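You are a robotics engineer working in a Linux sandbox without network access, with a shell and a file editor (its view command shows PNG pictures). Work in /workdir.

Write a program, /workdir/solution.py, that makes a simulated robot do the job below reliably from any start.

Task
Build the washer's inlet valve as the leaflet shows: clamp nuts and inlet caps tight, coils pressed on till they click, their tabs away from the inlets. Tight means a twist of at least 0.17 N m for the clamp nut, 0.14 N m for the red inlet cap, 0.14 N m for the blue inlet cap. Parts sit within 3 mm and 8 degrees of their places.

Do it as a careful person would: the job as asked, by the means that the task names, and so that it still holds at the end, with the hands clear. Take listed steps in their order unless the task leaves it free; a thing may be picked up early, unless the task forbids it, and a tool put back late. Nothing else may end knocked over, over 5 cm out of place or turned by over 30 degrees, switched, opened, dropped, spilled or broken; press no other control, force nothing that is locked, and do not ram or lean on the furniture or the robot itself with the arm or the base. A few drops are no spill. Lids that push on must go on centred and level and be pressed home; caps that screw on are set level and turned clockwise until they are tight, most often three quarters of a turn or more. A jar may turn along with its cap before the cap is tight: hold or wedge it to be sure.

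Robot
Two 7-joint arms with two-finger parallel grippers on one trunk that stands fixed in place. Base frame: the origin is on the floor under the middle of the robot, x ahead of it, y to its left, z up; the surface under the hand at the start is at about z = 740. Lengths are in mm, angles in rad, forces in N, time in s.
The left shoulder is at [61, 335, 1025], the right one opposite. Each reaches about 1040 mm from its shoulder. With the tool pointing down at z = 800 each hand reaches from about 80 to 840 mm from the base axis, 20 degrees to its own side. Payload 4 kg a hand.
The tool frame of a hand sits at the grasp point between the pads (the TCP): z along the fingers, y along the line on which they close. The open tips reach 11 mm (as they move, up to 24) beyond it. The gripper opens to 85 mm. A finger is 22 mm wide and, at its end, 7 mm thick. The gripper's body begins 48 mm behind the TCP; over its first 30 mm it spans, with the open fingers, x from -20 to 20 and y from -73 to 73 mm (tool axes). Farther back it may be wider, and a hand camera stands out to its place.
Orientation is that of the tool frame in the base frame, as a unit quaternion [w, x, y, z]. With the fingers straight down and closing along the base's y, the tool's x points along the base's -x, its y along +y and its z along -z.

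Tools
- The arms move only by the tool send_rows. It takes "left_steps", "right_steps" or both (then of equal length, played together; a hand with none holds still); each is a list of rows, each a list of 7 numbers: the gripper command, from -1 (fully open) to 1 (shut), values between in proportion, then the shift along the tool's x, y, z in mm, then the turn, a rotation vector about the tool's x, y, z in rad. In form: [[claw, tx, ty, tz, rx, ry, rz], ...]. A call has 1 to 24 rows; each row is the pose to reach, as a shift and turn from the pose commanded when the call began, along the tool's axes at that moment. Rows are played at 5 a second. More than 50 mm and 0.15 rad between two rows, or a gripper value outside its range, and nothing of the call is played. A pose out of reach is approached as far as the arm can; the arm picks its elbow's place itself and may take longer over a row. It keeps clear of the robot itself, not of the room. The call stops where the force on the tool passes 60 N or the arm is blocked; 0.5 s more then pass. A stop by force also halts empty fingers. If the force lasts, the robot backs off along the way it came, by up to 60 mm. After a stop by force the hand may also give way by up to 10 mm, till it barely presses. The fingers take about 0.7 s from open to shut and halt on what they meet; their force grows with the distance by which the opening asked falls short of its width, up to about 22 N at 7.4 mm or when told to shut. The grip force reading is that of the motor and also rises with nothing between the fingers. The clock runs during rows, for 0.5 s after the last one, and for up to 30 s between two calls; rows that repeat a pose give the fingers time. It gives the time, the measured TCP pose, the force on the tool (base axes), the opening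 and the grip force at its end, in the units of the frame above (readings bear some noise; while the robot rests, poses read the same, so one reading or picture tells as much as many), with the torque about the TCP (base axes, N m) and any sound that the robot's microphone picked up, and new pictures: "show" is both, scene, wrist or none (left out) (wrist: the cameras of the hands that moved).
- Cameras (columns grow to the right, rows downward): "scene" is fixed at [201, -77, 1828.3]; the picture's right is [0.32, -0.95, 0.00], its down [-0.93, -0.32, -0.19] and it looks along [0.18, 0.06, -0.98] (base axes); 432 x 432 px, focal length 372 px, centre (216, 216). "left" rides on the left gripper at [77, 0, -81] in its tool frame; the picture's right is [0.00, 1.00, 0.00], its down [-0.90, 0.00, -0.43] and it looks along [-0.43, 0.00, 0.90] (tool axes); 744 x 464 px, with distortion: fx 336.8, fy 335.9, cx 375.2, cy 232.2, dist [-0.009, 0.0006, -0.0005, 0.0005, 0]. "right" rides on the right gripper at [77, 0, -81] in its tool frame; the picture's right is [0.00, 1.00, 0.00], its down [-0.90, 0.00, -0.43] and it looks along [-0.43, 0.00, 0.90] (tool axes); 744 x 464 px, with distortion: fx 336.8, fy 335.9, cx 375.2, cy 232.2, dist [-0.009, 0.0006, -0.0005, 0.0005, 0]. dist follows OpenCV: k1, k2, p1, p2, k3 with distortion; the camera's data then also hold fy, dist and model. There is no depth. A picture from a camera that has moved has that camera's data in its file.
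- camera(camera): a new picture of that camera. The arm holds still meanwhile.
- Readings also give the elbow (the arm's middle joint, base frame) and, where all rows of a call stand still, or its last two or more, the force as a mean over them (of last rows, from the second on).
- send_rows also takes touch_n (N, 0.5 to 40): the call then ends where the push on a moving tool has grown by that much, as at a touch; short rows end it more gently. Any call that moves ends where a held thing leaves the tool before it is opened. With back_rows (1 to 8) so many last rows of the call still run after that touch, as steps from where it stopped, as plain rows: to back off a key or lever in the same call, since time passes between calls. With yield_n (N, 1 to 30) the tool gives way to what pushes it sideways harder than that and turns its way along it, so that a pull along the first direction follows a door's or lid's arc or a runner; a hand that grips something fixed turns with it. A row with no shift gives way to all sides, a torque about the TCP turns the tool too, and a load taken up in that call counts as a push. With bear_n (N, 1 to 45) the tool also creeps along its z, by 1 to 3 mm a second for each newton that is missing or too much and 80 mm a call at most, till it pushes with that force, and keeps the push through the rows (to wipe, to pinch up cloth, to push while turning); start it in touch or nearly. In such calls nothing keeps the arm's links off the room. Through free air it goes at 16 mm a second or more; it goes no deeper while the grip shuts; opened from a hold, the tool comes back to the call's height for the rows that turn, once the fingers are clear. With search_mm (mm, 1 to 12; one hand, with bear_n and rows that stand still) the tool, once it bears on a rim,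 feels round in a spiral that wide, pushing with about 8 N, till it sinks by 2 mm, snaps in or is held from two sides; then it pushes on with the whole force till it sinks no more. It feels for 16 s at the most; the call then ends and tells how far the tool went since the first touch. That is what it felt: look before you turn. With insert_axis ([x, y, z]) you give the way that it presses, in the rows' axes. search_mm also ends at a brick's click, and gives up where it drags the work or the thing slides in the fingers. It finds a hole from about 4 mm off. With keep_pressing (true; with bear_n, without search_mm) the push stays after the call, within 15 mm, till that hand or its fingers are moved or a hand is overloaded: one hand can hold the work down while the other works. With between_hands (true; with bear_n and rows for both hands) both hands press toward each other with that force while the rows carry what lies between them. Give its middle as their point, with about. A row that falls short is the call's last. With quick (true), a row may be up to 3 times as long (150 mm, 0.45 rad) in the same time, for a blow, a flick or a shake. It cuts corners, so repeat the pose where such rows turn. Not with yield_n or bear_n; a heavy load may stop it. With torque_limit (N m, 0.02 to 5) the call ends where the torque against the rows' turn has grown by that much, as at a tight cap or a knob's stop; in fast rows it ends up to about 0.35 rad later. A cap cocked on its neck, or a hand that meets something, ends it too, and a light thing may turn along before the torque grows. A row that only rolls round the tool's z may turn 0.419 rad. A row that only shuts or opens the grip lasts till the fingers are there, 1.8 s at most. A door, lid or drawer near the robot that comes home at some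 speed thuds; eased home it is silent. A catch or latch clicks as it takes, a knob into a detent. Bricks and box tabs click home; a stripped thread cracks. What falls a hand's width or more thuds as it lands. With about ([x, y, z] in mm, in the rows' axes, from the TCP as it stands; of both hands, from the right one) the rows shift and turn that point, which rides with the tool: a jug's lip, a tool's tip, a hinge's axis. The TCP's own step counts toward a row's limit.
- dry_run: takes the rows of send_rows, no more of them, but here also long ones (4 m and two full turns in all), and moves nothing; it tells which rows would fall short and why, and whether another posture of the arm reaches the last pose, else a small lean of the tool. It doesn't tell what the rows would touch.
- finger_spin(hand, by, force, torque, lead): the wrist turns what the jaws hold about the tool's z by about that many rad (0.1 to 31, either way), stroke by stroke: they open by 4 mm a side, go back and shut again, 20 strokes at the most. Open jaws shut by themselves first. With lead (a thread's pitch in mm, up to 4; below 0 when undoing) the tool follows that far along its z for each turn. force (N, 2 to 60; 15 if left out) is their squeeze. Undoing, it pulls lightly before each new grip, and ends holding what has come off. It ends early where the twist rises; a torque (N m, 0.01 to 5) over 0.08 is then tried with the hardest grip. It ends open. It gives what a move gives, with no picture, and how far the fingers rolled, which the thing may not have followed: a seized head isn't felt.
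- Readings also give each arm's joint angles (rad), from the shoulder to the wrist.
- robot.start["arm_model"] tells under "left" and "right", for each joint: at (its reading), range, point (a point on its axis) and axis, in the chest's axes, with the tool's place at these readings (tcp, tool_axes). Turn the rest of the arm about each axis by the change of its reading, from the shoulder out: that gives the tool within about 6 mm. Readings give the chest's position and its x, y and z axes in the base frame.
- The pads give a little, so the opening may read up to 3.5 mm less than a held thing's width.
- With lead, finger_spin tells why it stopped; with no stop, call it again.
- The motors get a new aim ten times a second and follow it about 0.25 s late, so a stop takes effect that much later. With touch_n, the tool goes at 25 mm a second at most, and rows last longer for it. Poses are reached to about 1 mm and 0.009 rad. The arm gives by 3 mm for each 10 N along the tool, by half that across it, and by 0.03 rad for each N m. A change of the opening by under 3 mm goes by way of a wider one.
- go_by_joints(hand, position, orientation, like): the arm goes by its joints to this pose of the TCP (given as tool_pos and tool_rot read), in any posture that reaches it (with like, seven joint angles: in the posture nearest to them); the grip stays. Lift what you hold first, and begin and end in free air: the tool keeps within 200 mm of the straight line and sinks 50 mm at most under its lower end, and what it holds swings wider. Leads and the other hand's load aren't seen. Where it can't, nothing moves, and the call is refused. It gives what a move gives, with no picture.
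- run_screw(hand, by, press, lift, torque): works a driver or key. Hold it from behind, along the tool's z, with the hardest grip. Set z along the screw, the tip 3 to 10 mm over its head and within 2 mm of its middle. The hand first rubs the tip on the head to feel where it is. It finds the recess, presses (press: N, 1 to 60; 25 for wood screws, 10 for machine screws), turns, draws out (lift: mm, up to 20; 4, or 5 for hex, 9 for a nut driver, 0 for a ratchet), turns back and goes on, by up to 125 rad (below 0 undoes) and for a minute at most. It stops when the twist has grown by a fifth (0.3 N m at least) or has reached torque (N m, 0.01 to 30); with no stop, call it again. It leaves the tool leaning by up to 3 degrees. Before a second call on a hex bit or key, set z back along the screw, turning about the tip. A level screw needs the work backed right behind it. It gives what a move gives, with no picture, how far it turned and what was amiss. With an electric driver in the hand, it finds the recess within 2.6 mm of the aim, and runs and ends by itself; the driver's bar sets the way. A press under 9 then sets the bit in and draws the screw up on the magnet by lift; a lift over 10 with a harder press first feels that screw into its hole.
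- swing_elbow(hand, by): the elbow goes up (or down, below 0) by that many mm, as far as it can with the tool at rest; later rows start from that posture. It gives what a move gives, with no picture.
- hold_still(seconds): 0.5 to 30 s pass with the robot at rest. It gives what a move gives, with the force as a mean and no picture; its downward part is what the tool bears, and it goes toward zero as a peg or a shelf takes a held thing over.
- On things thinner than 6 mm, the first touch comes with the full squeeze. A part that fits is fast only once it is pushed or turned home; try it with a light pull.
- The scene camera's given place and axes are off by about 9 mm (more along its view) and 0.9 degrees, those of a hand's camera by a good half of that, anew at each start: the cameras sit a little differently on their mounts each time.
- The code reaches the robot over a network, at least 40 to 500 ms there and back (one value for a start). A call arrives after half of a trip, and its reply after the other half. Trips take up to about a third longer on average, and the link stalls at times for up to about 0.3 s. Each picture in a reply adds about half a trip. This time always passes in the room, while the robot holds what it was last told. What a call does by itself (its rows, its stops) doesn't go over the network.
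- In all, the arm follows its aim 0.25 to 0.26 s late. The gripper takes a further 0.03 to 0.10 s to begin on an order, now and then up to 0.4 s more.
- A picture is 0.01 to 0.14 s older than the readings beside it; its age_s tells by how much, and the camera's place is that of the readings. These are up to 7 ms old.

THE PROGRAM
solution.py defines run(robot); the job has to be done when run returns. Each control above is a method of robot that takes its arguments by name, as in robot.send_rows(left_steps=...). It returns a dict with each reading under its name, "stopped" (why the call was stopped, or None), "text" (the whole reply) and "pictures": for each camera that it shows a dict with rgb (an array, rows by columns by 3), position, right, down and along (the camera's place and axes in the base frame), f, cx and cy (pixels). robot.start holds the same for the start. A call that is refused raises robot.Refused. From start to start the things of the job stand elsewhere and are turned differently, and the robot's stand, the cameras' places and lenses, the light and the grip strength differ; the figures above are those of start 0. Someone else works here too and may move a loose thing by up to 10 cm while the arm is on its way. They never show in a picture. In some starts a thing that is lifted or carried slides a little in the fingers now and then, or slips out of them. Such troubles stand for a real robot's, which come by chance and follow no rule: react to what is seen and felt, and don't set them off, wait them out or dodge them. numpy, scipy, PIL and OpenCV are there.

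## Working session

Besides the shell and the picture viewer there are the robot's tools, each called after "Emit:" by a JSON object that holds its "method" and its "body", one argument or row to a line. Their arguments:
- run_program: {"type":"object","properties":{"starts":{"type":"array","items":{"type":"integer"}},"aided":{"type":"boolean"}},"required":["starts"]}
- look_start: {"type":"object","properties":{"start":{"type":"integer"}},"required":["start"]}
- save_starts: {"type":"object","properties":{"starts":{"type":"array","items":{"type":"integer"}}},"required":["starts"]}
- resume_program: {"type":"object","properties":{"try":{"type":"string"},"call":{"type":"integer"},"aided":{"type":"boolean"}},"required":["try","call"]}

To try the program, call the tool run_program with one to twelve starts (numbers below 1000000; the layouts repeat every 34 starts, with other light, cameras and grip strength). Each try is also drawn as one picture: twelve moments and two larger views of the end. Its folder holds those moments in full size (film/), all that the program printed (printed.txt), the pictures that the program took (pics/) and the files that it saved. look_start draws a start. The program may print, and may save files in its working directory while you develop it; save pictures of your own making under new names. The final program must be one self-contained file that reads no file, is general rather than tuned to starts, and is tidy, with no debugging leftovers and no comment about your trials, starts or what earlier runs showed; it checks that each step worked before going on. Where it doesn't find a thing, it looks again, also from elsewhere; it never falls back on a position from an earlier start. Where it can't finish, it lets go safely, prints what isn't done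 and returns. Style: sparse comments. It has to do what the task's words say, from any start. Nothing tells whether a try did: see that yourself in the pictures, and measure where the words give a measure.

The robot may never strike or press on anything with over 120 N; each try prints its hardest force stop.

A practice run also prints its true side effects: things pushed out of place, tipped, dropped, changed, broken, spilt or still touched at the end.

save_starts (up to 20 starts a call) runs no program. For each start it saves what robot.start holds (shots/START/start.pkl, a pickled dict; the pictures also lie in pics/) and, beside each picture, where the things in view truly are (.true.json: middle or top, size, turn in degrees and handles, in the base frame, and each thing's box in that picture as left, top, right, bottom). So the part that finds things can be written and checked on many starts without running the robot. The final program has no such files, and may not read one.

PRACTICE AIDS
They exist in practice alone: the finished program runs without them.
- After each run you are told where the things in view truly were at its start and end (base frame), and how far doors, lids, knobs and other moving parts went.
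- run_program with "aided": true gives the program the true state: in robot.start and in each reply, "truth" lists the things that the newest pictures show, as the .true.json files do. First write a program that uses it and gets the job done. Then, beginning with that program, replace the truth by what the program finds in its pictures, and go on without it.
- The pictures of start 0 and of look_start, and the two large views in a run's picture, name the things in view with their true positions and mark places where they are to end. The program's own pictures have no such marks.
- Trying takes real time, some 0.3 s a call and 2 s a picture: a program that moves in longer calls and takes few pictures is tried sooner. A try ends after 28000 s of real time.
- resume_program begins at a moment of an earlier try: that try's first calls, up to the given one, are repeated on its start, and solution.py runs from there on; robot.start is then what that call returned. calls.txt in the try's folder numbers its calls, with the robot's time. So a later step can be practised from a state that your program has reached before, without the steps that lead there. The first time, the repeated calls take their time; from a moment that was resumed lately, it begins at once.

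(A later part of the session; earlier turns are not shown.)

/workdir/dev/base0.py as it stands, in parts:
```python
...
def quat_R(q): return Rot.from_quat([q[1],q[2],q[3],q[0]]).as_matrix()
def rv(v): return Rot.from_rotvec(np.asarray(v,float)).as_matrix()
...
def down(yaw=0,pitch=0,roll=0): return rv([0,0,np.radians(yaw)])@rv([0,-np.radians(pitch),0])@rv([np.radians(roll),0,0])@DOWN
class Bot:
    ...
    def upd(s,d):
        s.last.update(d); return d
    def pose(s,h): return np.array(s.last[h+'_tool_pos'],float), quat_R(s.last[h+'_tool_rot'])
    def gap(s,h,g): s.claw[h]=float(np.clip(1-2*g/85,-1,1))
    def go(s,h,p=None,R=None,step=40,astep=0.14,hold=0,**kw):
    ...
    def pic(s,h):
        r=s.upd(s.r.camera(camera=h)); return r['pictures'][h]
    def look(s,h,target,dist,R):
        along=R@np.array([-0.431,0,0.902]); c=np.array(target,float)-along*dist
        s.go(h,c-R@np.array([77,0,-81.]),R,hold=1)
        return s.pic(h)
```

View /workdir/tmp/a.png

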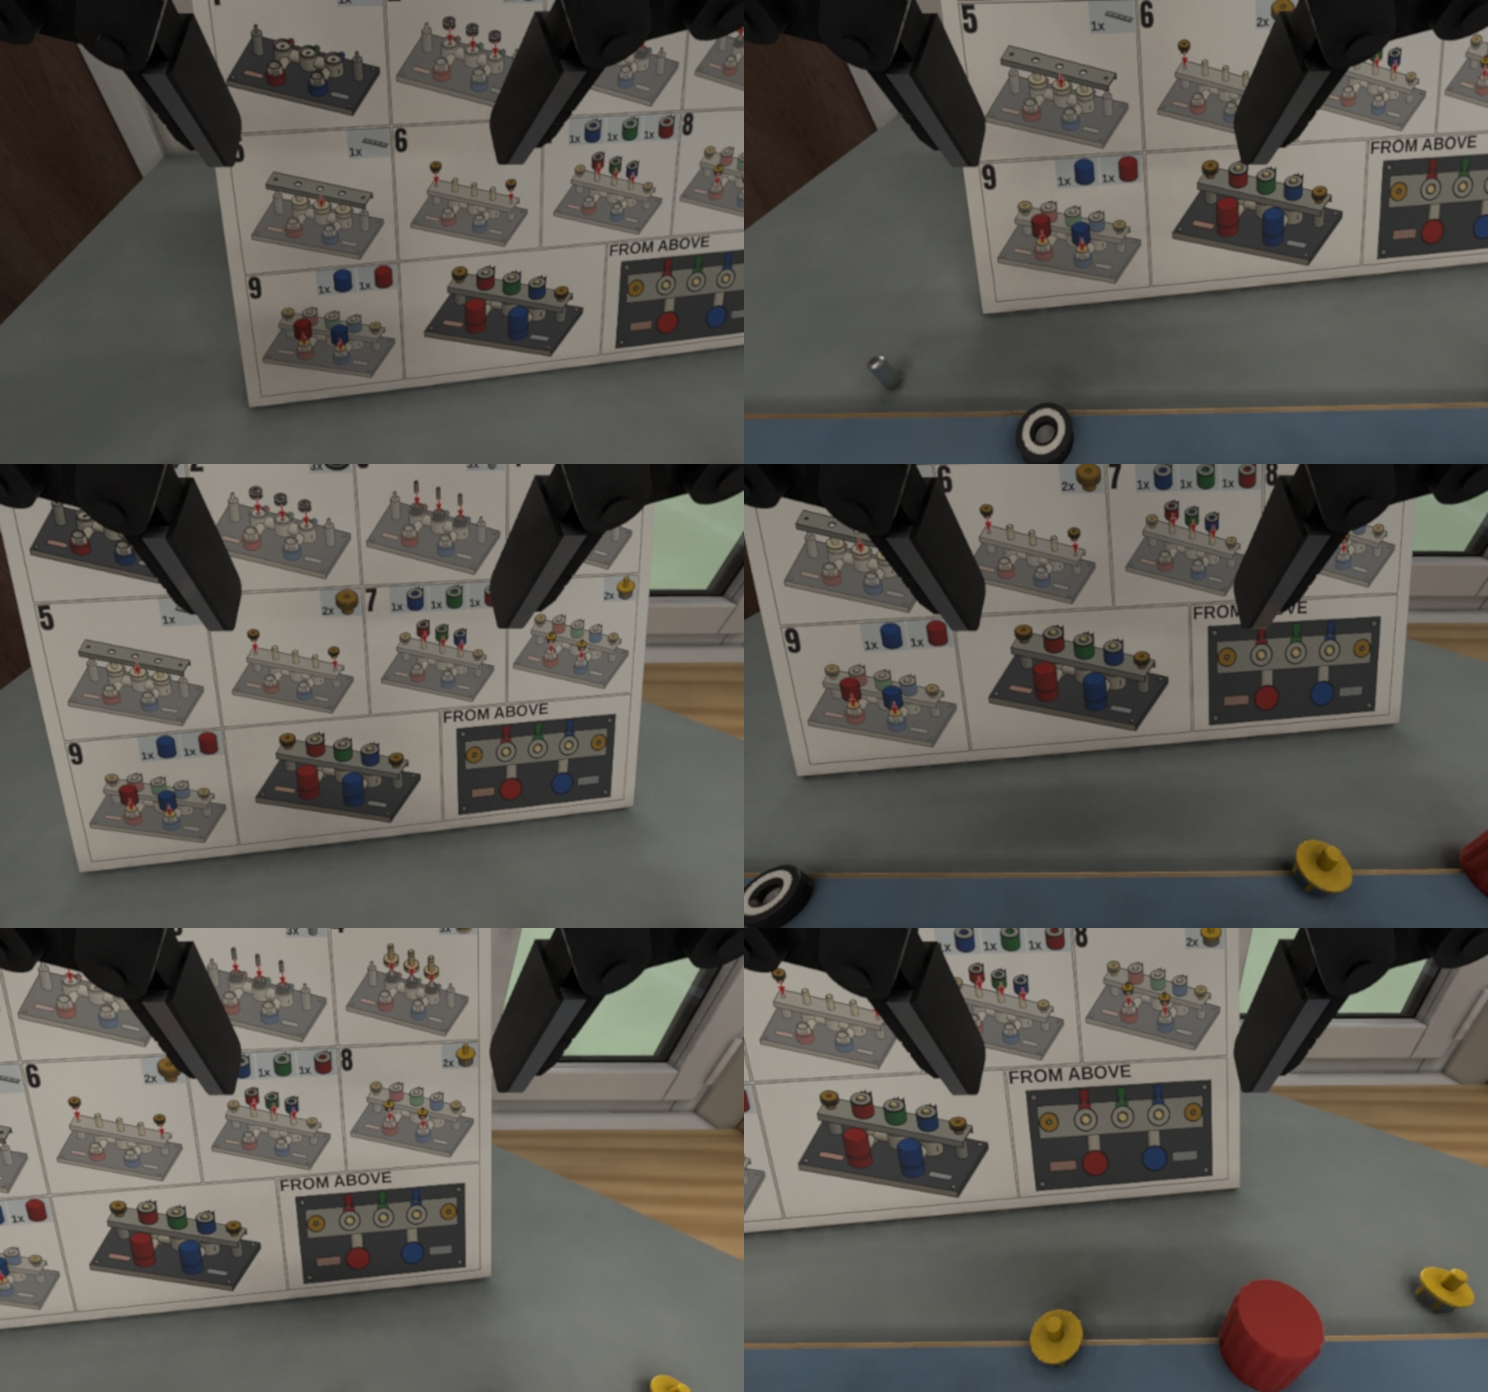

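```bash
cd /workdir; cat > tmp/a.py <<'E'
import sys; sys.path.insert(0,'dev')
from base0 import *
np.set_printoptions(precision=4,suppress=True,linewidth=200)
for i in range(12):
    s=pickle.load(open(f'shots/{i}/start.pkl','rb'))
    for h in ('left','right'):
        c=s['pictures'][h]; p=np.array(s[h+'_tool_pos']); R=quat_R(s[h+'_tool_rot'])
        print(i,h,s[h+'_tool_rot'],R.T@(np.array(c['position'])-p), R.T@c['right'], R.T@c['along'], c['f'],c['fy'],c['cx'],c['cy'],c['dist'], c['rgb'].shape)
s=pickle.load(open(f'shots/0/start.pkl','rb'));c=s['pictures']['scene']
def ray(u,v): return np.array(c['along'])+np.array(c['right'])*(u-c['cx'])/c['f']+np.array(c['down'])*(v-c['cy'])/c['f']
for u,v in ((200,108),(331,134),(208,6),(372,37)):
    r=ray(u,v)
    print([ (np.array(c['position'])+r*(z-c['position'][2])/r[2]).round() for z in (740,900,950,1000)])
E
python3 tmp/a.py; cat runs/003_start0/pics/02[357]_right.json
```

```text
0 left [0.0, 0.0, 1.0, 0.0] [ 76.4   0.1 -81.9] [ 0.0015  1.     -0.0004] [-0.4312  0.001   0.9023] 336.8 335.9 375.2 232.2 [-0.009   0.0006 -0.0005  0.0005  0.    ] (464, 744, 3)
0 right [0.0, 0.0, 1.0, 0.0] [ 76.9   1.1 -81.3] [ 0.0015  1.     -0.0011] [-0.4315  0.0016  0.902 ] 336.8 335.9 375.2 232.2 [-0.009   0.0006 -0.0005  0.0005  0.    ] (464, 744, 3)
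1 left [0.0, 0.0, 1.0, 0.0] [ 76.8  -0.5 -82. ] [-0.0009  1.      0.0001] [-0.4316 -0.0004  0.9021] 336.8 335.9 375.2 232.2 [-0.009   0.0006 -0.0005  0.0005  0.    ] (464, 744, 3)
1 right [0.001, 0.0, 1.0, 0.001] [ 75.238   -0.038  -81.0509] [-0.0016  1.      0.0005] [-0.4304 -0.0012  0.9026] 336.8 335.9 375.2 232.2 [-0.009   0.0006 -0.0005  0.0005  0.    ] (464, 744, 3)
2 left [0.0, 0.0, 1.0, 0.0] [ 77.6  -0.2 -82.1] [0.0001 1.     0.0009] [-0.4318 -0.0008  0.9019] 336.8 335.9 375.2 232.2 [-0.009   0.0006 -0.0005  0.0005  0.    ] (464, 744, 3)
2 right [0.0, 0.0, 1.0, 0.0] [ 76.8  -1.8 -80.9] [-0.0009  1.      0.0009] [-0.4309 -0.0011  0.9024] 336.8 335.9 375.2 232.2 [-0.009   0.0006 -0.0005  0.0005  0.    ] (464, 744, 3)
3 left [0.0, 0.0, 1.0, 0.0] [ 76.3   0.1 -82. ] [0.0027 1.     0.0006] [-0.4306  0.0006  0.9026] 336.8 335.9 375.2 232.2 [-0.009   0.0006 -0.0005  0.0005  0.    ] (464, 744, 3)
3 right [0.0, 0.0, 1.0, 0.0] [ 76.3   1.6 -80.9] [0.0028 1.     0.0005] [-0.4304  0.0007  0.9027] 336.8 335.9 375.2 232.2 [-0.009   0.0006 -0.0005  0.0005  0.    ] (464, 744, 3)
4 left [0.0, 0.0, 1.0, 0.0] [ 77.   -0.4 -82.2] [0.0013 1.     0.0001] [-0.4306  0.0003  0.9025] 336.8 335.9 375.2 232.2 [-0.009   0.0006 -0.0005  0.0005  0.    ] (464, 744, 3)
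4 right [0.001, 0.0, 1.0, 0.0] [ 75.5382  -1.6    -80.9512] [0.0011 1.     0.0002] [-0.4301  0.0003  0.9029] 336.8 335.9 375.2 232.2 [-0.009   0.0006 -0.0005  0.0005  0.    ] (464, 744, 3)
5 left [0.0, -0.001, 1.0, 0.0] [ 76.4992   0.453  -82.3   ] [-0.0005  1.     -0.0003] [-0.4317  0.      0.902 ] 336.8 335.9 375.2 232.2 [-0.009   0.0006 -0.0005  0.0005  0.    ] (464, 744, 3)
5 right [0.001, 0.0, 1.0, 0.0] [ 78.1384   1.2    -80.8564] [ 0.0011  1.     -0.0006] [-0.4302  0.0009  0.9028] 336.8 335.9 375.2 232.2 [-0.009   0.0006 -0.0005  0.0005  0.    ] (464, 744, 3)
6 left [0.0, 0.0, 1.0, 0.0] [ 77.7   0.1 -82.3] [0.0013 1.     0.0001] [-0.43    0.0005  0.9028] 336.8 335.9 375.2 232.2 [-0.009   0.0006 -0.0005  0.0005  0.    ] (464, 744, 3)
6 right [0.001, 0.0, 1.0, 0.0] [ 77.7384  -1.6    -80.8556] [ 0.0007  1.     -0.0001] [-0.4299  0.0004  0.9029] 336.8 335.9 375.2 232.2 [-0.009   0.0006 -0.0005  0.0005  0.    ] (464, 744, 3)
7 left [0.0, 0.0, 1.0, 0.0] [ 77.3  -0.8 -81.9] [-0.0001  1.      0.0011] [-0.4306 -0.0011  0.9025] 336.8 335.9 375.2 232.2 [-0.009   0.0006 -0.0005  0.0005  0.    ] (464, 744, 3)
7 right [0.0, 0.0, 1.0, 0.0] [ 76.4  -1.9 -81. ] [0.0004 1.     0.001 ] [-0.4303 -0.0007  0.9027] 336.8 335.9 375.2 232.2 [-0.009   0.0006 -0.0005  0.0005  0.    ] (464, 744, 3)
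8 left [0.0, -0.001, 1.0, 0.0] [ 76.2004  -0.1476 -81.9   ] [-0.0019  1.     -0.0003] [-0.4302 -0.0005  0.9028] 336.8 335.9 375.2 232.2 [-0.009   0.0006 -0.0005  0.0005  0.    ] (464, 744, 3)
8 right [0.0, 0.0, 1.0, 0.0] [ 76.1   1.1 -80.8] [0.0003 1.     0.0001] [-0.4305  0.0001  0.9026] 336.8 335.9 375.2 232.2 [-0.009   0.0006 -0.0005  0.0005  0.    ] (464, 744, 3)
9 left [0.0, -0.001, 1.0, 0.0] [ 77.2994   0.3546 -81.9   ] [ 0.0001  1.     -0.0001] [-0.4309  0.      0.9024] 336.8 335.9 375.2 232.2 [-0.009   0.0006 -0.0005  0.0005  0.    ] (464, 744, 3)
9 right [0.0, 0.0, 1.0, 0.0] [ 78.   -0.7 -81. ] [ 0.0017  1.     -0.0007] [-0.4311  0.0014  0.9023] 336.8 335.9 375.2 232.2 [-0.009   0.0006 -0.0005  0.0005  0.    ] (464, 744, 3)
10 left [0.0, 0.0, 1.0, 0.0] [ 77.    0.7 -82.3] [-0.0012  1.     -0.0024] [-0.4316  0.0016  0.9021] 336.8 335.9 375.2 232.2 [-0.009   0.0006 -0.0005  0.0005  0.    ] (464, 744, 3)
10 right [0.0, 0.0, 1.0, 0.0] [ 78.7   0.7 -80.7] [-0.0009  1.     -0.0026] [-0.4316  0.0019  0.902 ] 336.8 335.9 375.2 232.2 [-0.009   0.0006 -0.0005  0.0005  0.    ] (464, 744, 3)
11 left [0.0, 0.0, 1.0, 0.0] [ 77.6   0.2 -82.1] [ 0.0006  1.     -0.0003] [-0.4306  0.0006  0.9026] 336.8 335.9 375.2 232.2 [-0.009   0.0006 -0.0005  0.0005  0.    ] (464, 744, 3)
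11 right [0.001, 0.0, 1.0, 0.0] [ 77.338   -1.     -81.0548] [-0.0004  1.     -0.0009] [-0.4297  0.0007  0.9031] 336.8 335.9 375.2 232.2 [-0.009   0.0006 -0.0005  0.0005  0.    ] (464, 744, 3)
[array([710., 149., 740.]), array([636., 116., 900.]), array([612., 106., 950.]), array([ 589.,   95., 1000.])]
[array([ 759., -265.,  740.]), array([ 677., -237.,  900.]), array([ 651., -229.,  950.]), array([ 626., -220., 1000.])]
[array([1066.,  245.,  740.]), array([939., 198., 900.]), array([899., 183., 950.]), array([ 859.,  168., 1000.])]
[array([1129., -302.,  740.]), array([ 993., -269.,  900.]), array([ 950., -259.,  950.]), array([ 907., -248., 1000.])]
{"position": [463.1, -88.1, 929.5], "right": [0.0041, 1.0, -0.0026], "down": [0.9038, -0.0025, 0.4279], "along": [0.4278, -0.0041, -0.9038], "f": 336.8, "cx": 375.2, "cy": 232.2, "fy": 335.9, "dist": [-0.009, 0.0006, -0.0005, 0.0005, 0], "model": "radial", "age_s": 0.023}{"position": [463.1, -38.7, 930.2], "right": [-0.0038, 1.0, -0.0034], "down": [0.9037, 0.0049, 0.4281], "along": [0.4281, -0.0015, -0.9037], "f": 336.8, "cx": 375.2, "cy": 232.2, "fy": 335.9, "dist": [-0.009, 0.0006, -0.0005, 0.0005, 0], "model": "radial", "age_s": 0.045}{"position": [461.5, 11.4, 931.9], "right": [-0.0052, 1.0, 0.0025], "down": [0.9006, 0.0036, 0.4347], "along": [0.4347, 0.0045, -0.9006], "f": 336.8, "cx": 375.2, "cy": 232.2, "fy": 335.9, "dist": [-0.009, 0.0006, -0.0005, 0.0005, 0], "model": "radial", "age_s": 0.041}
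```

```bash
cd /workdir; cat >> dev/base0.py <<'E'
class Logged:
    def __init__(s,robot):
        s._r=robot; s.start=robot.start; s.Refused=robot.Refused; s.log=[]
    def __getattr__(s,n):
        f=getattr(s._r,n)
        def g(**kw):
            r=f(**kw); s.log.append((n,kw,r)); return r
        return g
    def save(s): pickle.dump((s.start,s.log),open('log.pkl','wb'))
E
cat dev/base0.py > solution.py; cat >> solution.py <<'E'
def run(robot):
    robot=Logged(robot)
    b=Bot(robot)
    b.go('left',[400,350,1050])
    b.go('right',[560,-100,1030],down(6.7,34))
    bl,br,tl=np.array([710,149,740.]),np.array([759,-265,740.]),np.array([859,197,1000.])
    tl=bl+np.array([148,17.5,260])
    for v in (0.85,0.55,0.3):
        for u in ((0.25,0.75) if v!=0.55 else (0.75,0.25)):
            b.look('right',bl+(br-bl)*u+(tl-bl)*v,175,down(6.7,34))
    b.go('right',[560,-100,1000],down(0,0))
    c=np.array([540,-40,780.])
    for yaw,pitch,d in ((0,-25,230),(0,0,200),(0,30,220),(45,15,220),(-45,15,220),(90,0,220),(-90,0,220),(90,30,250),(0,0,300)):
        b.go('right',np.array(b.pose('right')[0])*[1,1,0]+[0,0,980])
        b.go('right',None,down(yaw,pitch))
        b.look('right',c,d,down(yaw,pitch))
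        b.upd(robot.hold_still(seconds=1))
    robot.save()
E
```

```text
(no output)
```

Emit:
{"method": "run_program", "body": {
  "starts": [0]
}}

```text
start 0: the program ran to its end; ended at 87 s after 60 calls; force stops 0; side effects: none; picture: runs/004_start0/film.png
truly, at the start (base frame, mm): rubber diaphragm middle [456.0, 376.0, 746.0], turned -55.0 degrees; steel plunger middle [447.0, 326.0, 752.0], turned 0.0 degrees; plunger guide middle [448.0, 281.0, 774.0], turned -110.0 degrees; steel plunger middle [441.0, 90.0, 764.0], turned -115.0 degrees; plunger guide middle [542.0, 338.0, 762.0], turned -122.0 degrees; rubber diaphragm middle [626.0, 109.0, 758.0], turned -52.0 degrees; steel plunger middle [659.0, 199.0, 752.0], turned 114.0 degrees; plunger guide middle [320.0, 104.0, 767.0], turned -109.0 degrees; retainer plate middle [390.0, -40.0, 758.0], turned -90.0 degrees; filter screen middle [663.0, -340.0, 752.0], turned 78.0 degrees; filter screen middle [636.0, -136.0, 764.0], turned -44.0 degrees; red solenoid coil middle [400.0, -424.0, 753.0], turned 176.0 degrees; green solenoid coil middle [330.0, -415.0, 753.0], turned -167.0 degrees; blue solenoid coil middle [323.0, -324.0, 753.0], turned -105.0 degrees; clamp nut middle [547.0, -305.0, 762.0], turned 113.0 degrees; red inlet cap middle [634.0, -228.0, 768.0], turned -116.0 degrees
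truly, at the end (base frame, mm): rubber diaphragm middle [456.0, 376.0, 746.0], turned -55.0 degrees; steel plunger middle [447.0, 326.0, 752.0], turned 0.0 degrees; plunger guide middle [448.0, 281.0, 774.0], turned -110.0 degrees; rubber diaphragm middle [647.0, 335.0, 746.0], turned -180.0 degrees; steel plunger middle [441.0, 90.0, 764.0], turned -115.0 degrees; plunger guide middle [542.0, 338.0, 762.0], turned -122.0 degrees; rubber diaphragm middle [626.0, 109.0, 758.0], turned -52.0 degrees; steel plunger middle [659.0, 199.0, 752.0], turned 114.0 degrees; plunger guide middle [320.0, 104.0, 767.0], turned -109.0 degrees; retainer plate middle [390.0, -40.0, 758.0], turned -90.0 degrees; filter screen middle [663.0, -340.0, 752.0], turned 78.0 degrees; filter screen middle [636.0, -136.0, 764.0], turned -44.0 degrees; red solenoid coil middle [400.0, -424.0, 753.0], turned 176.0 degrees; green solenoid coil middle [330.0, -415.0, 753.0], turned -167.0 degrees; blue solenoid coil middle [323.0, -324.0, 753.0], turned -105.0 degrees; clamp nut middle [547.0, -305.0, 762.0], turned 113.0 degrees
```

```bash
cd /workdir; cat > tmp/a.py <<'E'
import sys; sys.path.insert(0,'dev')
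from base0 import *
np.set_printoptions(precision=2,suppress=True,linewidth=200)
st,log=pickle.load(open('runs/004_start0/log.pkl','rb'))
P=[r['pictures']['right']['rgb'][::-1,::-1,::-1] for n,k,r in log if n=='camera']
g=lambda x: np.clip(x*1.6,0,255).astype('uint8')
cv2.imwrite('tmp/a.png', g(np.vstack([np.hstack([P[0],P[1]]),np.hstack([P[3],P[2]]),np.hstack([P[4],P[5]])])))
cv2.imwrite('tmp/b.png', g(np.vstack([np.hstack(P[6:8]),np.hstack(P[8:10]),np.hstack(P[11:13])])))
M=st['arm_model']['right']
def fk(q):
    R=np.eye(3);t=np.zeros(3)
    for a,p,d in zip(M['axis'],M['point'],np.array(q)-M['at']):
        a=np.array(a);a/=np.linalg.norm(a);Ri=rv(a*d); t=t+R@(p-Ri@p); R=R@Ri
    return R@M['tcp']+t+[0,0,1024.8], R@np.array(M['tool_axes']).T
for n,k,r in log:
    if 'right_tool_pos' in r: last=r
    if n=='camera':
        c=r['pictures']['right']; p=np.array(last['right_tool_pos']); R=quat_R(last['right_tool_rot'])
        pf,Rf=fk(last['right_joint angles'])
        print(p, R.T@(np.array(c['position'])-p), 1000*R.T@c['right'], 1000*R.T@c['along'],'| fk', pf-p,Rf.T@(np.array(c['position'])-pf), list(r.keys()) if 0 else '')
    if n=='hold_still': print('   hold',r['right_tool_pos'],r['right_tool_rot'])
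print(log[3][2].keys(), [r['text'] for n,k,r in log if n=='camera'][0])
E
python3 tmp/a.py
```

```text
[ 805.1   52.4 1025. ] [ 76.64   1.13 -81.2 ] [  0.9  999.98  -0.11] [-429.97    0.44  902.88] | fk [-0.19  0.6   0.96] [ 77.09   0.52 -80.33] 
[ 831.5 -148.3 1026.8] [ 76.79   1.54 -81.07] [   1.03 1000.04   -0.81] [-430.48    1.11  902.62] | fk [-0.37  1.15  0.67] [ 76.99   0.56 -80.36] 
[ 787.2 -156.4  948.3] [ 76.9    1.06 -80.85] [   1.04 1000.06   -1.33] [-430.96    1.68  902.39] | fk [ 0.23 -0.04  0.26] [ 77.12   1.19 -80.87] 
[758.8  49.9 947.9] [ 76.81   0.7  -80.85] [   0.87 1000.08   -1.24] [-430.78    1.53  902.47] | fk [0.04 0.3  0.56] [ 77.14   0.46 -80.46] 
[724.8  45.1 882.9] [ 76.96   1.29 -80.87] [   1.5  1000.08   -1.48] [-430.37    2.03  902.63] | fk [ 0.63 -0.58  0.47] [ 77.55   2.06 -80.92] 
[ 751.7 -161.2  882.6] [ 76.91   0.65 -81.3 ] [ -0.01 999.97  -1.39] [-431.41    1.24  902.16] | fk [0.03 0.06 0.79] [ 77.24   0.53 -80.79] 
[573.7 -41.  902.9] [ 76.56   1.5  -80.49] [   1.57 1000.      1.61] [-430.28   -0.8   902.66] | fk [ 0.24 -0.73 -0.76] [ 77.16   1.91 -81.04] 
   hold [573.5, -40.8, 902.2] [-0.216, 0.0, 0.976, -0.001]
[529.8 -39.2 879.9] [ 76.9    0.77 -81.3 ] [   2.7 1000.    -1.1] [-430.7     2.13  902.4 ] | fk [-0.02 -0.57 -0.64] [ 76.98   1.31 -81.86] 
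   hold [529.9, -39.1, 879.8] [0.0, 0.002, 1.0, -0.002]
[466.5 -39.3 872.9] [ 76.67   1.28 -81.11] [   1.88 1000.01   -0.1 ] [-429.3     0.94  903.12] | fk [0.53 0.16 0.09] [ 77.27   1.13 -81.21] 
   hold [466.8, -39.1, 873.3] [0.261, 0.001, 0.965, -0.002]
[506.1 -74.7 886.8] [ 75.98   0.97 -80.75] [  0.44 999.99   0.2 ] [-431.04    0.1   902.36] | fk [-0.03 -0.35  0.1 ] [ 75.77   1.05 -80.57] 
   hold [506.0, -74.5, 887.0] [0.12, -0.379, 0.916, 0.049]
[506.6  -5.2 889.6] [ 77.91   0.72 -81.41] [   1.02 1000.01   -0.85] [-431.49    1.2   902.12] | fk [ 0.44 -0.23  0.51] [ 78.38   0.45 -81.15] 
   hold [506.8, -5.4, 890.0] [0.12, 0.377, 0.917, -0.051]
[504.7 -10.  974.8] [ 75.44   0.12 -80.83] [  2.16 999.98   0.22] [-431.02    0.74  902.34] | fk [ 0.1  -0.19 -0.1 ] [ 75.25   0.34 -80.94] 
   hold [504.6, -10.0, 974.7] [0.014, -0.627, 0.779, -0.007]
[541.5 -21.5 898. ] [ 77.8    0.39 -81.1 ] [   1.57 1000.01   -2.13] [-429.21    2.54  903.09] | fk [ 1.03 -0.49  0.1 ] [ 78.38  -0.56 -80.91] 
   hold [541.4, -21.6, 898.3] [-0.001, 0.706, 0.708, -0.001]
[539.1 -24.1 977.5] [ 76.34  -0.08 -80.53] [  1.16 999.98  -0.44] [-431.68    0.89  902.05] | fk [ 0.36 -0.69 -0.46] [ 75.64   0.36 -80.6 ] 
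   hold [539.2, -24.2, 977.7] [0.184, -0.589, 0.766, 0.178]
[488.2 -40.6 970.2] [ 76.83   1.58 -81.15] [   2.7  1000.06   -0.51] [-430.13    1.55  902.77] | fk [-0.16  0.5   0.22] [ 76.65   1.19 -80.95] 
   hold [488.4, -40.4, 970.0] [0.0, -0.004, 1.0, 0.001]
dict_keys(['stopped', 'text', 'taken', 'pictures']) taken
```

View /workdir/tmp/a.png

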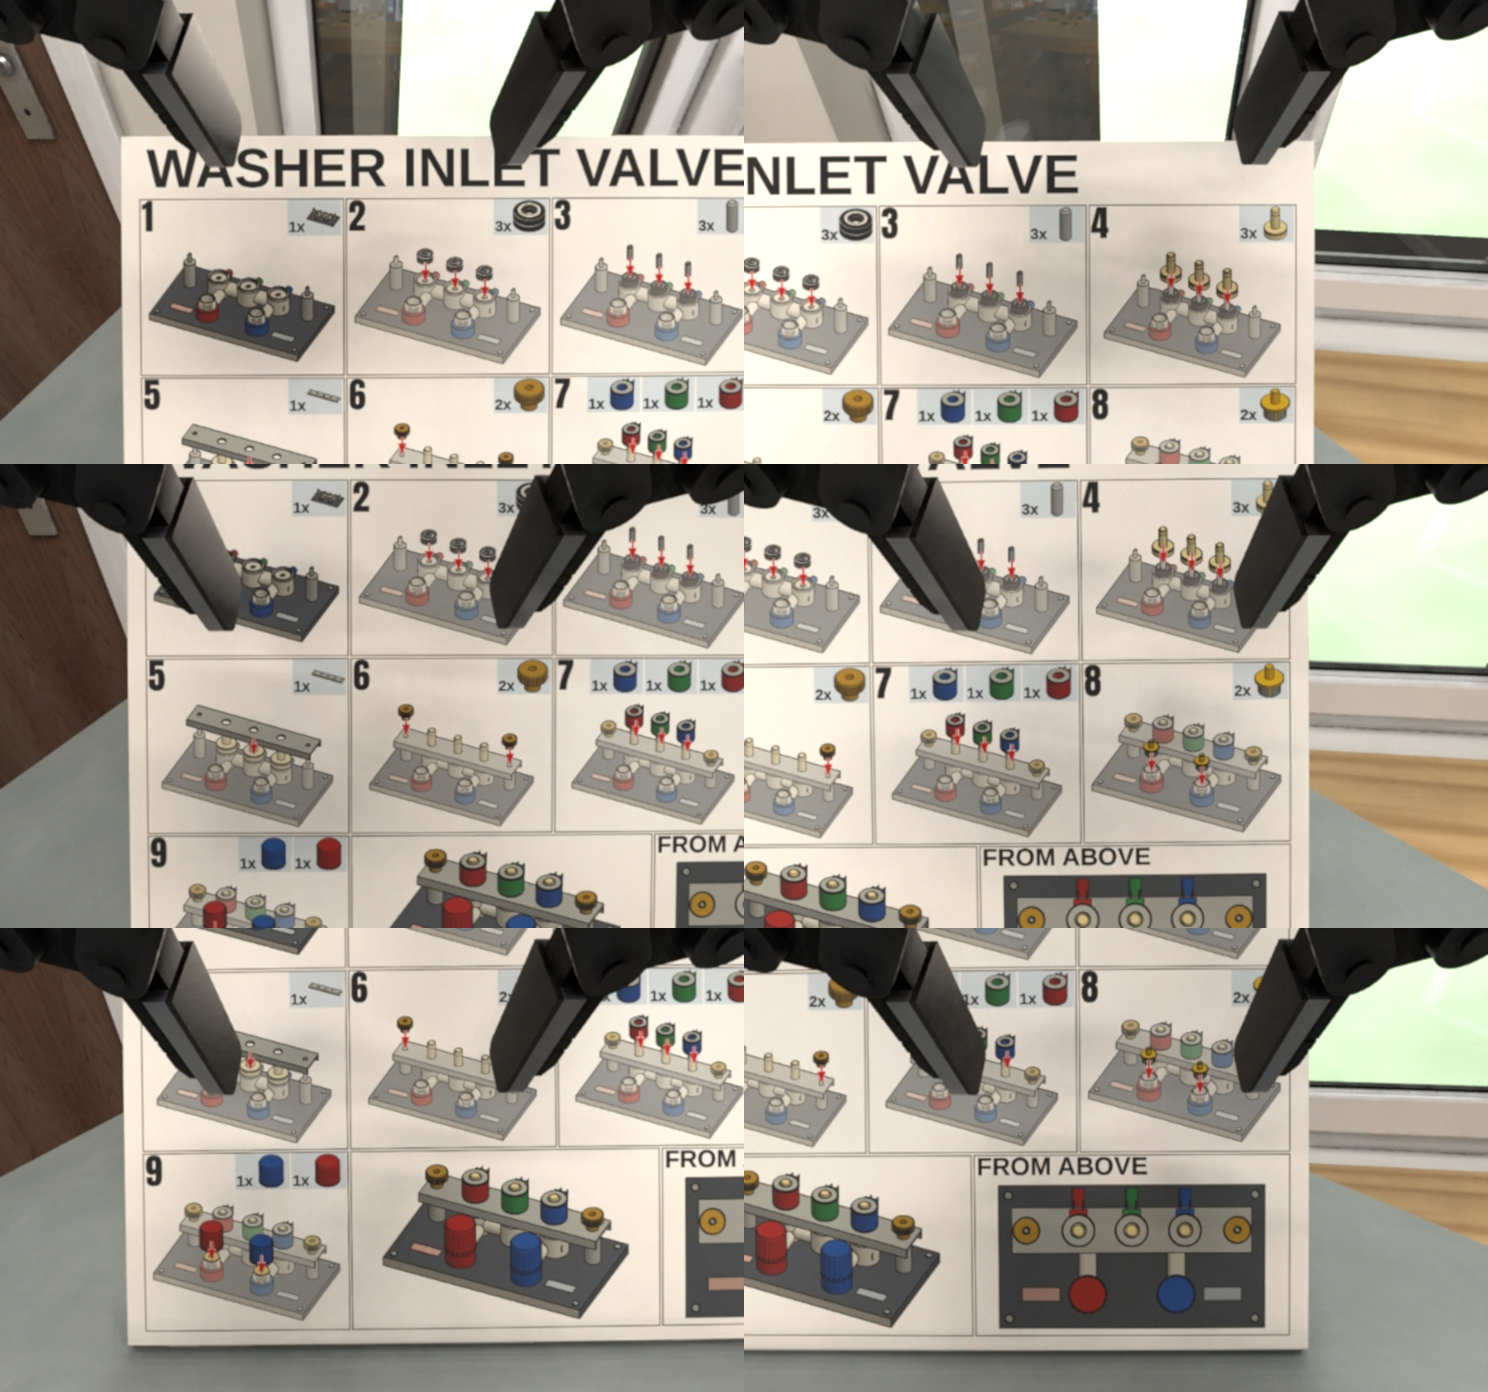

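View /workdir/tmp/b.png

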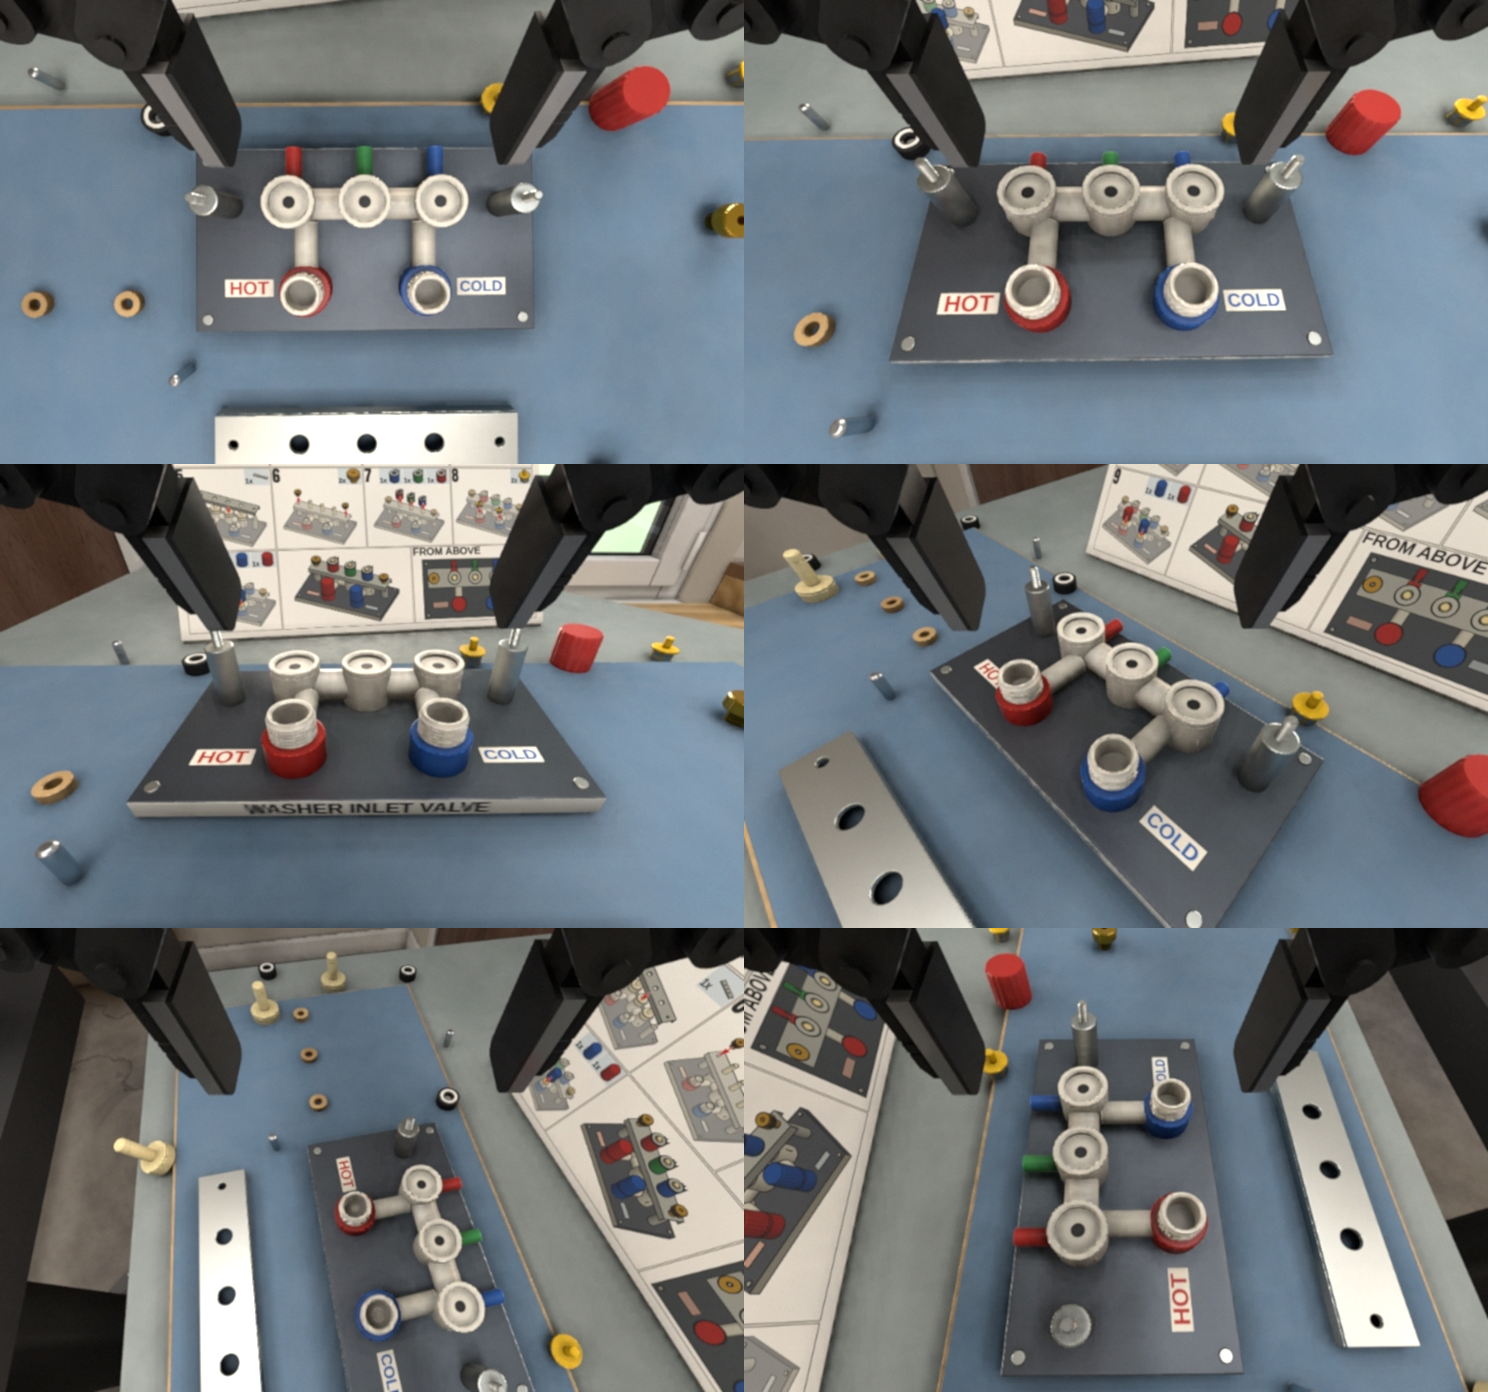

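```bash
cd /workdir; cat dev/base0.py > solution.py; cat >> solution.py <<'E'
def run(robot):
    robot=Logged(robot)
    b=Bot(robot)
    T=robot.start['truth']
    # the left hand seen by the right camera
    b.go('left',[480,180,1000],down(0,0))
    b.go('right',[480,-200,1000],down(0,0))
    b.go('right',[480,-110,1030],down(0,0)@rv([0,0,np.pi/2])); 
    R=down(-90,0); R=rv([np.radians(75),0,0])@R
    R=down(-90,-50)
    b.go('right',[480,-110,1000],down(-90,0))
    b.go('right',[480,-110,1000],down(-179,0))
    b.go('right',[480,-110,1000],down(-270,0))
    b.go('right',[480,-40,1080],down(-270,60))
    print(b.last['text'])
    for yaw in (0,-90,-179,-270):
        b.go('left',[480,180,1000],down(yaw,0),hold=1)
        b.pic('right')
        if yaw in (-90,-270):
          for g in (42,0,85):
            b.gap('left',g); b.go('left',hold=4); print(g,b.last['left_finger_gap']); b.pic('right'); 
            if yaw==-90: b.pic('left')
    robot.save()
E
```

```text
(no output)
```

Emit:
{"method": "run_program", "body": {
  "starts": [0],
  "aided": true
}}

```text
start 0: the program ran to its end; ended at 40 s after 30 calls; force stops 0; side effects: none; picture: runs/005_start0/film.png
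truly, at the start (base frame, mm): rubber diaphragm middle [456.0, 376.0, 746.0], turned -55.0 degrees; steel plunger middle [447.0, 326.0, 752.0], turned 0.0 degrees; plunger guide middle [448.0, 281.0, 774.0], turned -110.0 degrees; steel plunger middle [441.0, 90.0, 764.0], turned -115.0 degrees; plunger guide middle [542.0, 338.0, 762.0], turned -122.0 degrees; rubber diaphragm middle [626.0, 109.0, 758.0], turned -52.0 degrees; steel plunger middle [659.0, 199.0, 752.0], turned 114.0 degrees; plunger guide middle [320.0, 104.0, 767.0], turned -109.0 degrees; retainer plate middle [390.0, -40.0, 758.0], turned -90.0 degrees; filter screen middle [663.0, -340.0, 752.0], turned 78.0 degrees; filter screen middle [636.0, -136.0, 764.0], turned -44.0 degrees; red solenoid coil middle [400.0, -424.0, 753.0], turned 176.0 degrees; green solenoid coil middle [330.0, -415.0, 753.0], turned -167.0 degrees; blue solenoid coil middle [323.0, -324.0, 753.0], turned -105.0 degrees; clamp nut middle [547.0, -305.0, 762.0], turned 113.0 degrees; red inlet cap middle [634.0, -228.0, 768.0], turned -116.0 degrees
truly, at the end (base frame, mm): rubber diaphragm middle [456.0, 376.0, 746.0], turned -55.0 degrees; plunger guide middle [448.0, 281.0, 774.0], turned -110.0 degrees; rubber diaphragm middle [647.0, 335.0, 746.0], turned -180.0 degrees; steel plunger middle [441.0, 90.0, 764.0], turned -115.0 degrees; plunger guide middle [542.0, 338.0, 762.0], turned -122.0 degrees; rubber diaphragm middle [626.0, 109.0, 758.0], turned -52.0 degrees; steel plunger middle [659.0, 199.0, 752.0], turned 114.0 degrees; plunger guide middle [320.0, 104.0, 767.0], turned -109.0 degrees; retainer plate middle [390.0, -40.0, 758.0], turned -90.0 degrees; filter screen middle [636.0, -136.0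, 764.0], turned -44.0 degrees; red solenoid coil middle [400.0, -424.0, 753.0], turned 176.0 degrees; green solenoid coil middle [330.0, -415.0, 753.0], turned -167.0 degrees; blue solenoid coil middle [323.0, -324.0, 753.0], turned -105.0 degrees; clamp nut middle [547.0, -305.0, 762.0], turned 113.0 degrees; red inlet cap middle [634.0, -228.0, 768.0], turned -116.0 degrees; clamp nut middle [358.0, -216.0, 762.0], turned 131.0 degrees
time: 14.4
left_tool_pos: [482.1, 181.0, 1000.6]
left_tool_rot: [0.0, 0.0, 1.0, 0.0]
left_contact_force: [0.5, -0.4, -0.2]
left_torque: [0.0, -0.02, -0.02]
left_finger_gap: 85.3
left_gripper_force: 0.0
left_joint angles: [0.044, 0.407, -0.428, 1.538, 0.175, 1.236, 2.642]
left_elbow: [225.3, 330.7, 1411.2]
right_tool_pos: [479.4, -39.8, 1079.9]
right_tool_rot: [-0.352, 0.614, -0.613, -0.352]
right_contact_force: [-0.7, 0.0, 0.7]
right_torque: [0.03, 0.02, 0.0]
right_finger_gap: 85.0
right_gripper_force: 0.0
right_joint angles: [-0.162, 0.412, -0.295, 1.773, -1.061, 1.14, -1.108]
right_elbow: [224.7, -362.3, 1409.4]
right joints allow a turn about the tool's z of: [1.92, -5.934]
chest position: [0.0, 0.1, 1024.8]
chest axes: [[1.0, 0.0, 0.0], [0.0, 1.0, 0.0], [0.0, 0.0, 1.0]]
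42 42.1
0 0.1
85 85.1
42 42.4
0 0.0
85 85.3
```

```bash
cd /workdir; cat > tmp/a.py <<'E'
import sys; sys.path.insert(0,'dev')
from base0 import *
st,log=pickle.load(open('runs/005_start0/log.pkl','rb'))
P=[list(r['pictures'].values())[0]['rgb'][::-1,::-1,::-1] for n,k,r in log if n=='camera']
print(len(P))
g=lambda x: (255*(x/255.)**0.5).astype('uint8')
cv2.imwrite('tmp/a.png', g(np.vstack([np.hstack([P[0],P[1]]),np.hstack([P[2],P[4]]),np.hstack([P[3],P[5]])])))
E
python3 tmp/a.py
```

```text
13
```

View /workdir/tmp/a.png

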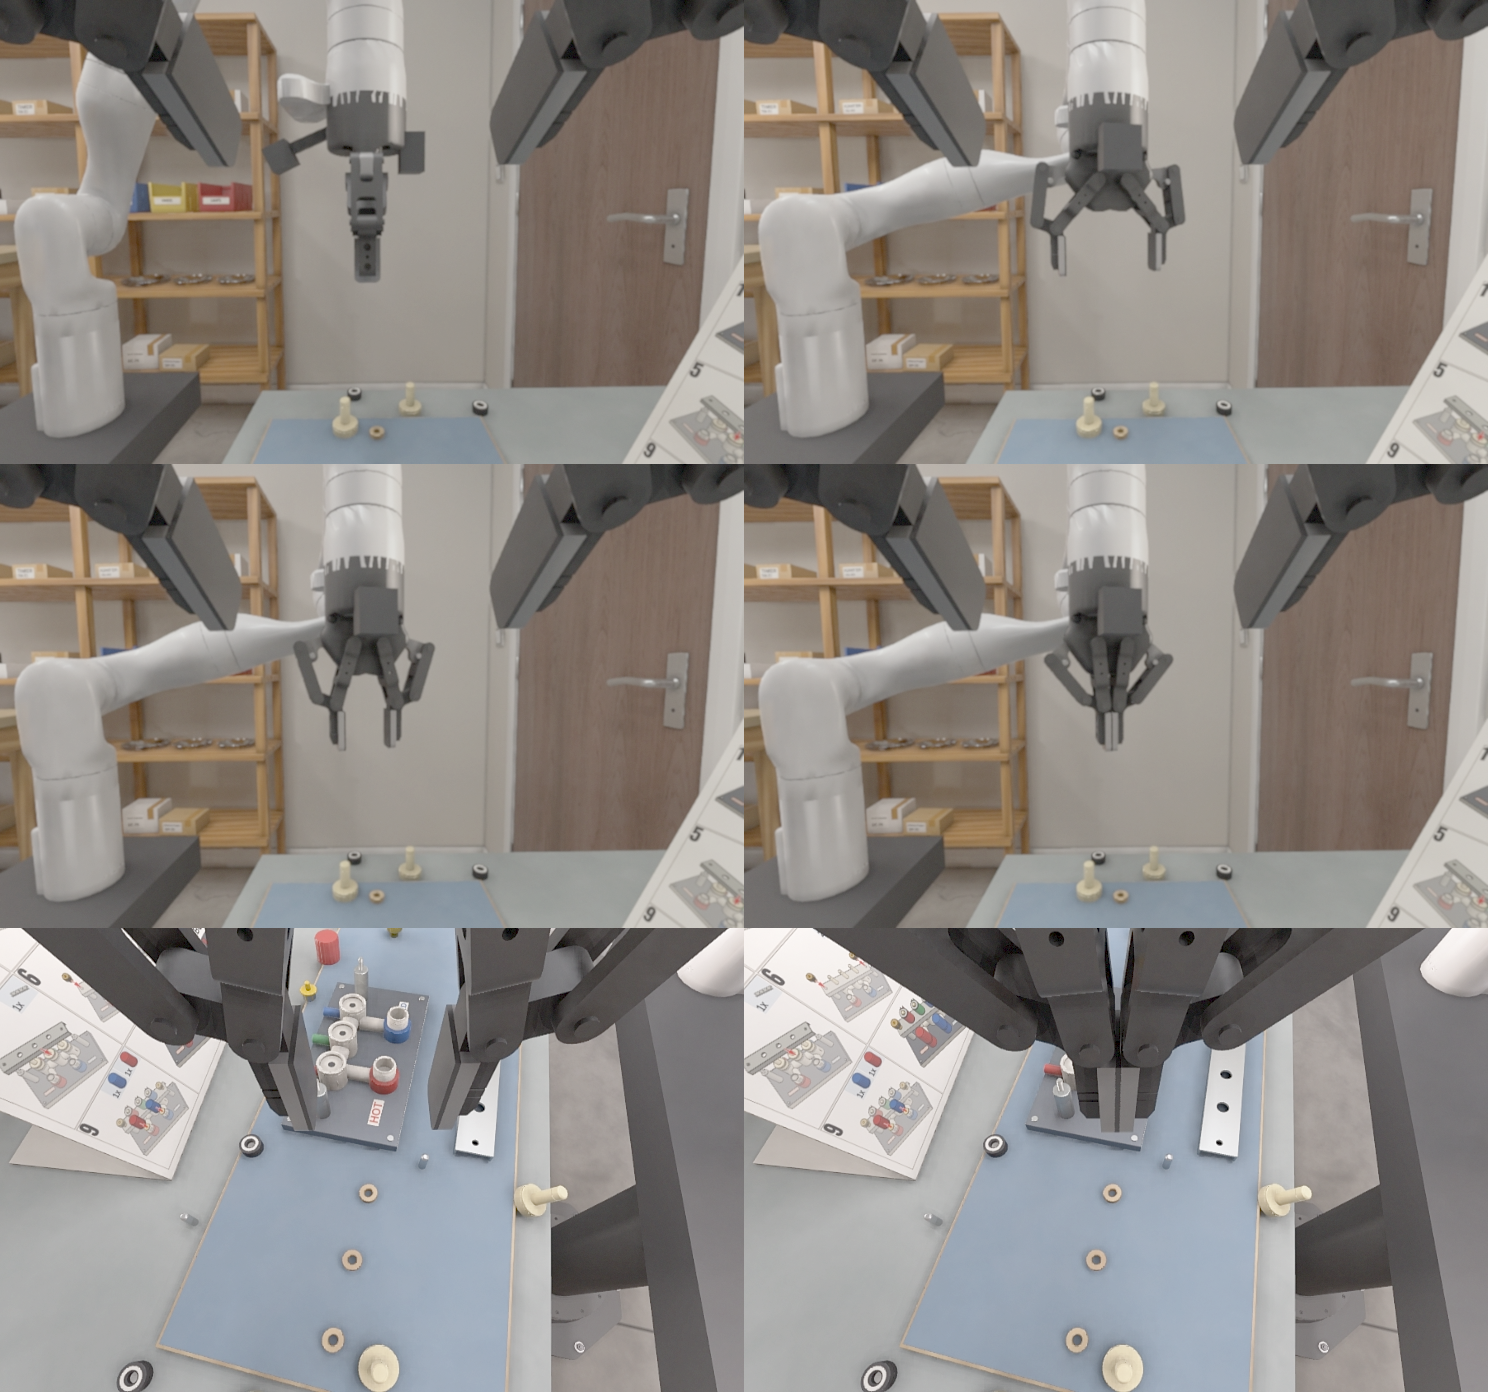

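```bash
cd /workdir; cat > tmp/a.py <<'E'
import sys; sys.path.insert(0,'dev')
from base0 import *
st,log=pickle.load(open('runs/005_start0/log.pkl','rb'))
V=[]
for n,k,r in log:
    if 'left_tool_pos' in r: last=r
    if n=='camera' and 'right' in r['pictures']: V.append((r['pictures']['right'],last))
def rect(c,l,ax):
    p=np.array(l['left_tool_pos']);R=quat_R(l['left_tool_rot'])
    s=2.2
    a,z=np.meshgrid(np.arange(-110,110,1/s),np.arange(-200,40,1/s))
    P=p+a[...,None]*R[:,ax]+z[...,None]*R[:,2]-c['position']
    d=P@c['along']; u=P@c['right']/d*c['f']+c['cx']; v=P@c['down']/d*c['fy']+c['cy']
    im=cv2.remap(c['rgb'][...,::-1],u.astype('f4'),v.astype('f4'),cv2.INTER_CUBIC); im=(255*(im/255.)**0.5).astype('uint8')
    for t in range(-100,101,20): cv2.line(im,(int((t+110)*s),0),(int((t+110)*s),999),(0,255,255) if t else (0,0,255),1); cv2.putText(im,str(t),(int((t+110)*s),12),0,.35,(255,0,0))
    for t in range(-200,41,20): cv2.line(im,(0,int((t+200)*s)),(999,int((t+200)*s)),(0,255,255) if t else (0,0,255),1); cv2.putText(im,str(t),(0,int((t+200)*s)),0,.35,(255,0,0))
    return im
cv2.imwrite('tmp/a.png',np.vstack([np.hstack([rect(*V[0],0),rect(*V[5],0),rect(*V[6],1)]),np.hstack([rect(*V[1],1),rect(*V[7],1),rect(*V[8],1)])]))
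E
python3 tmp/a.py
```

```text
(no output)
```

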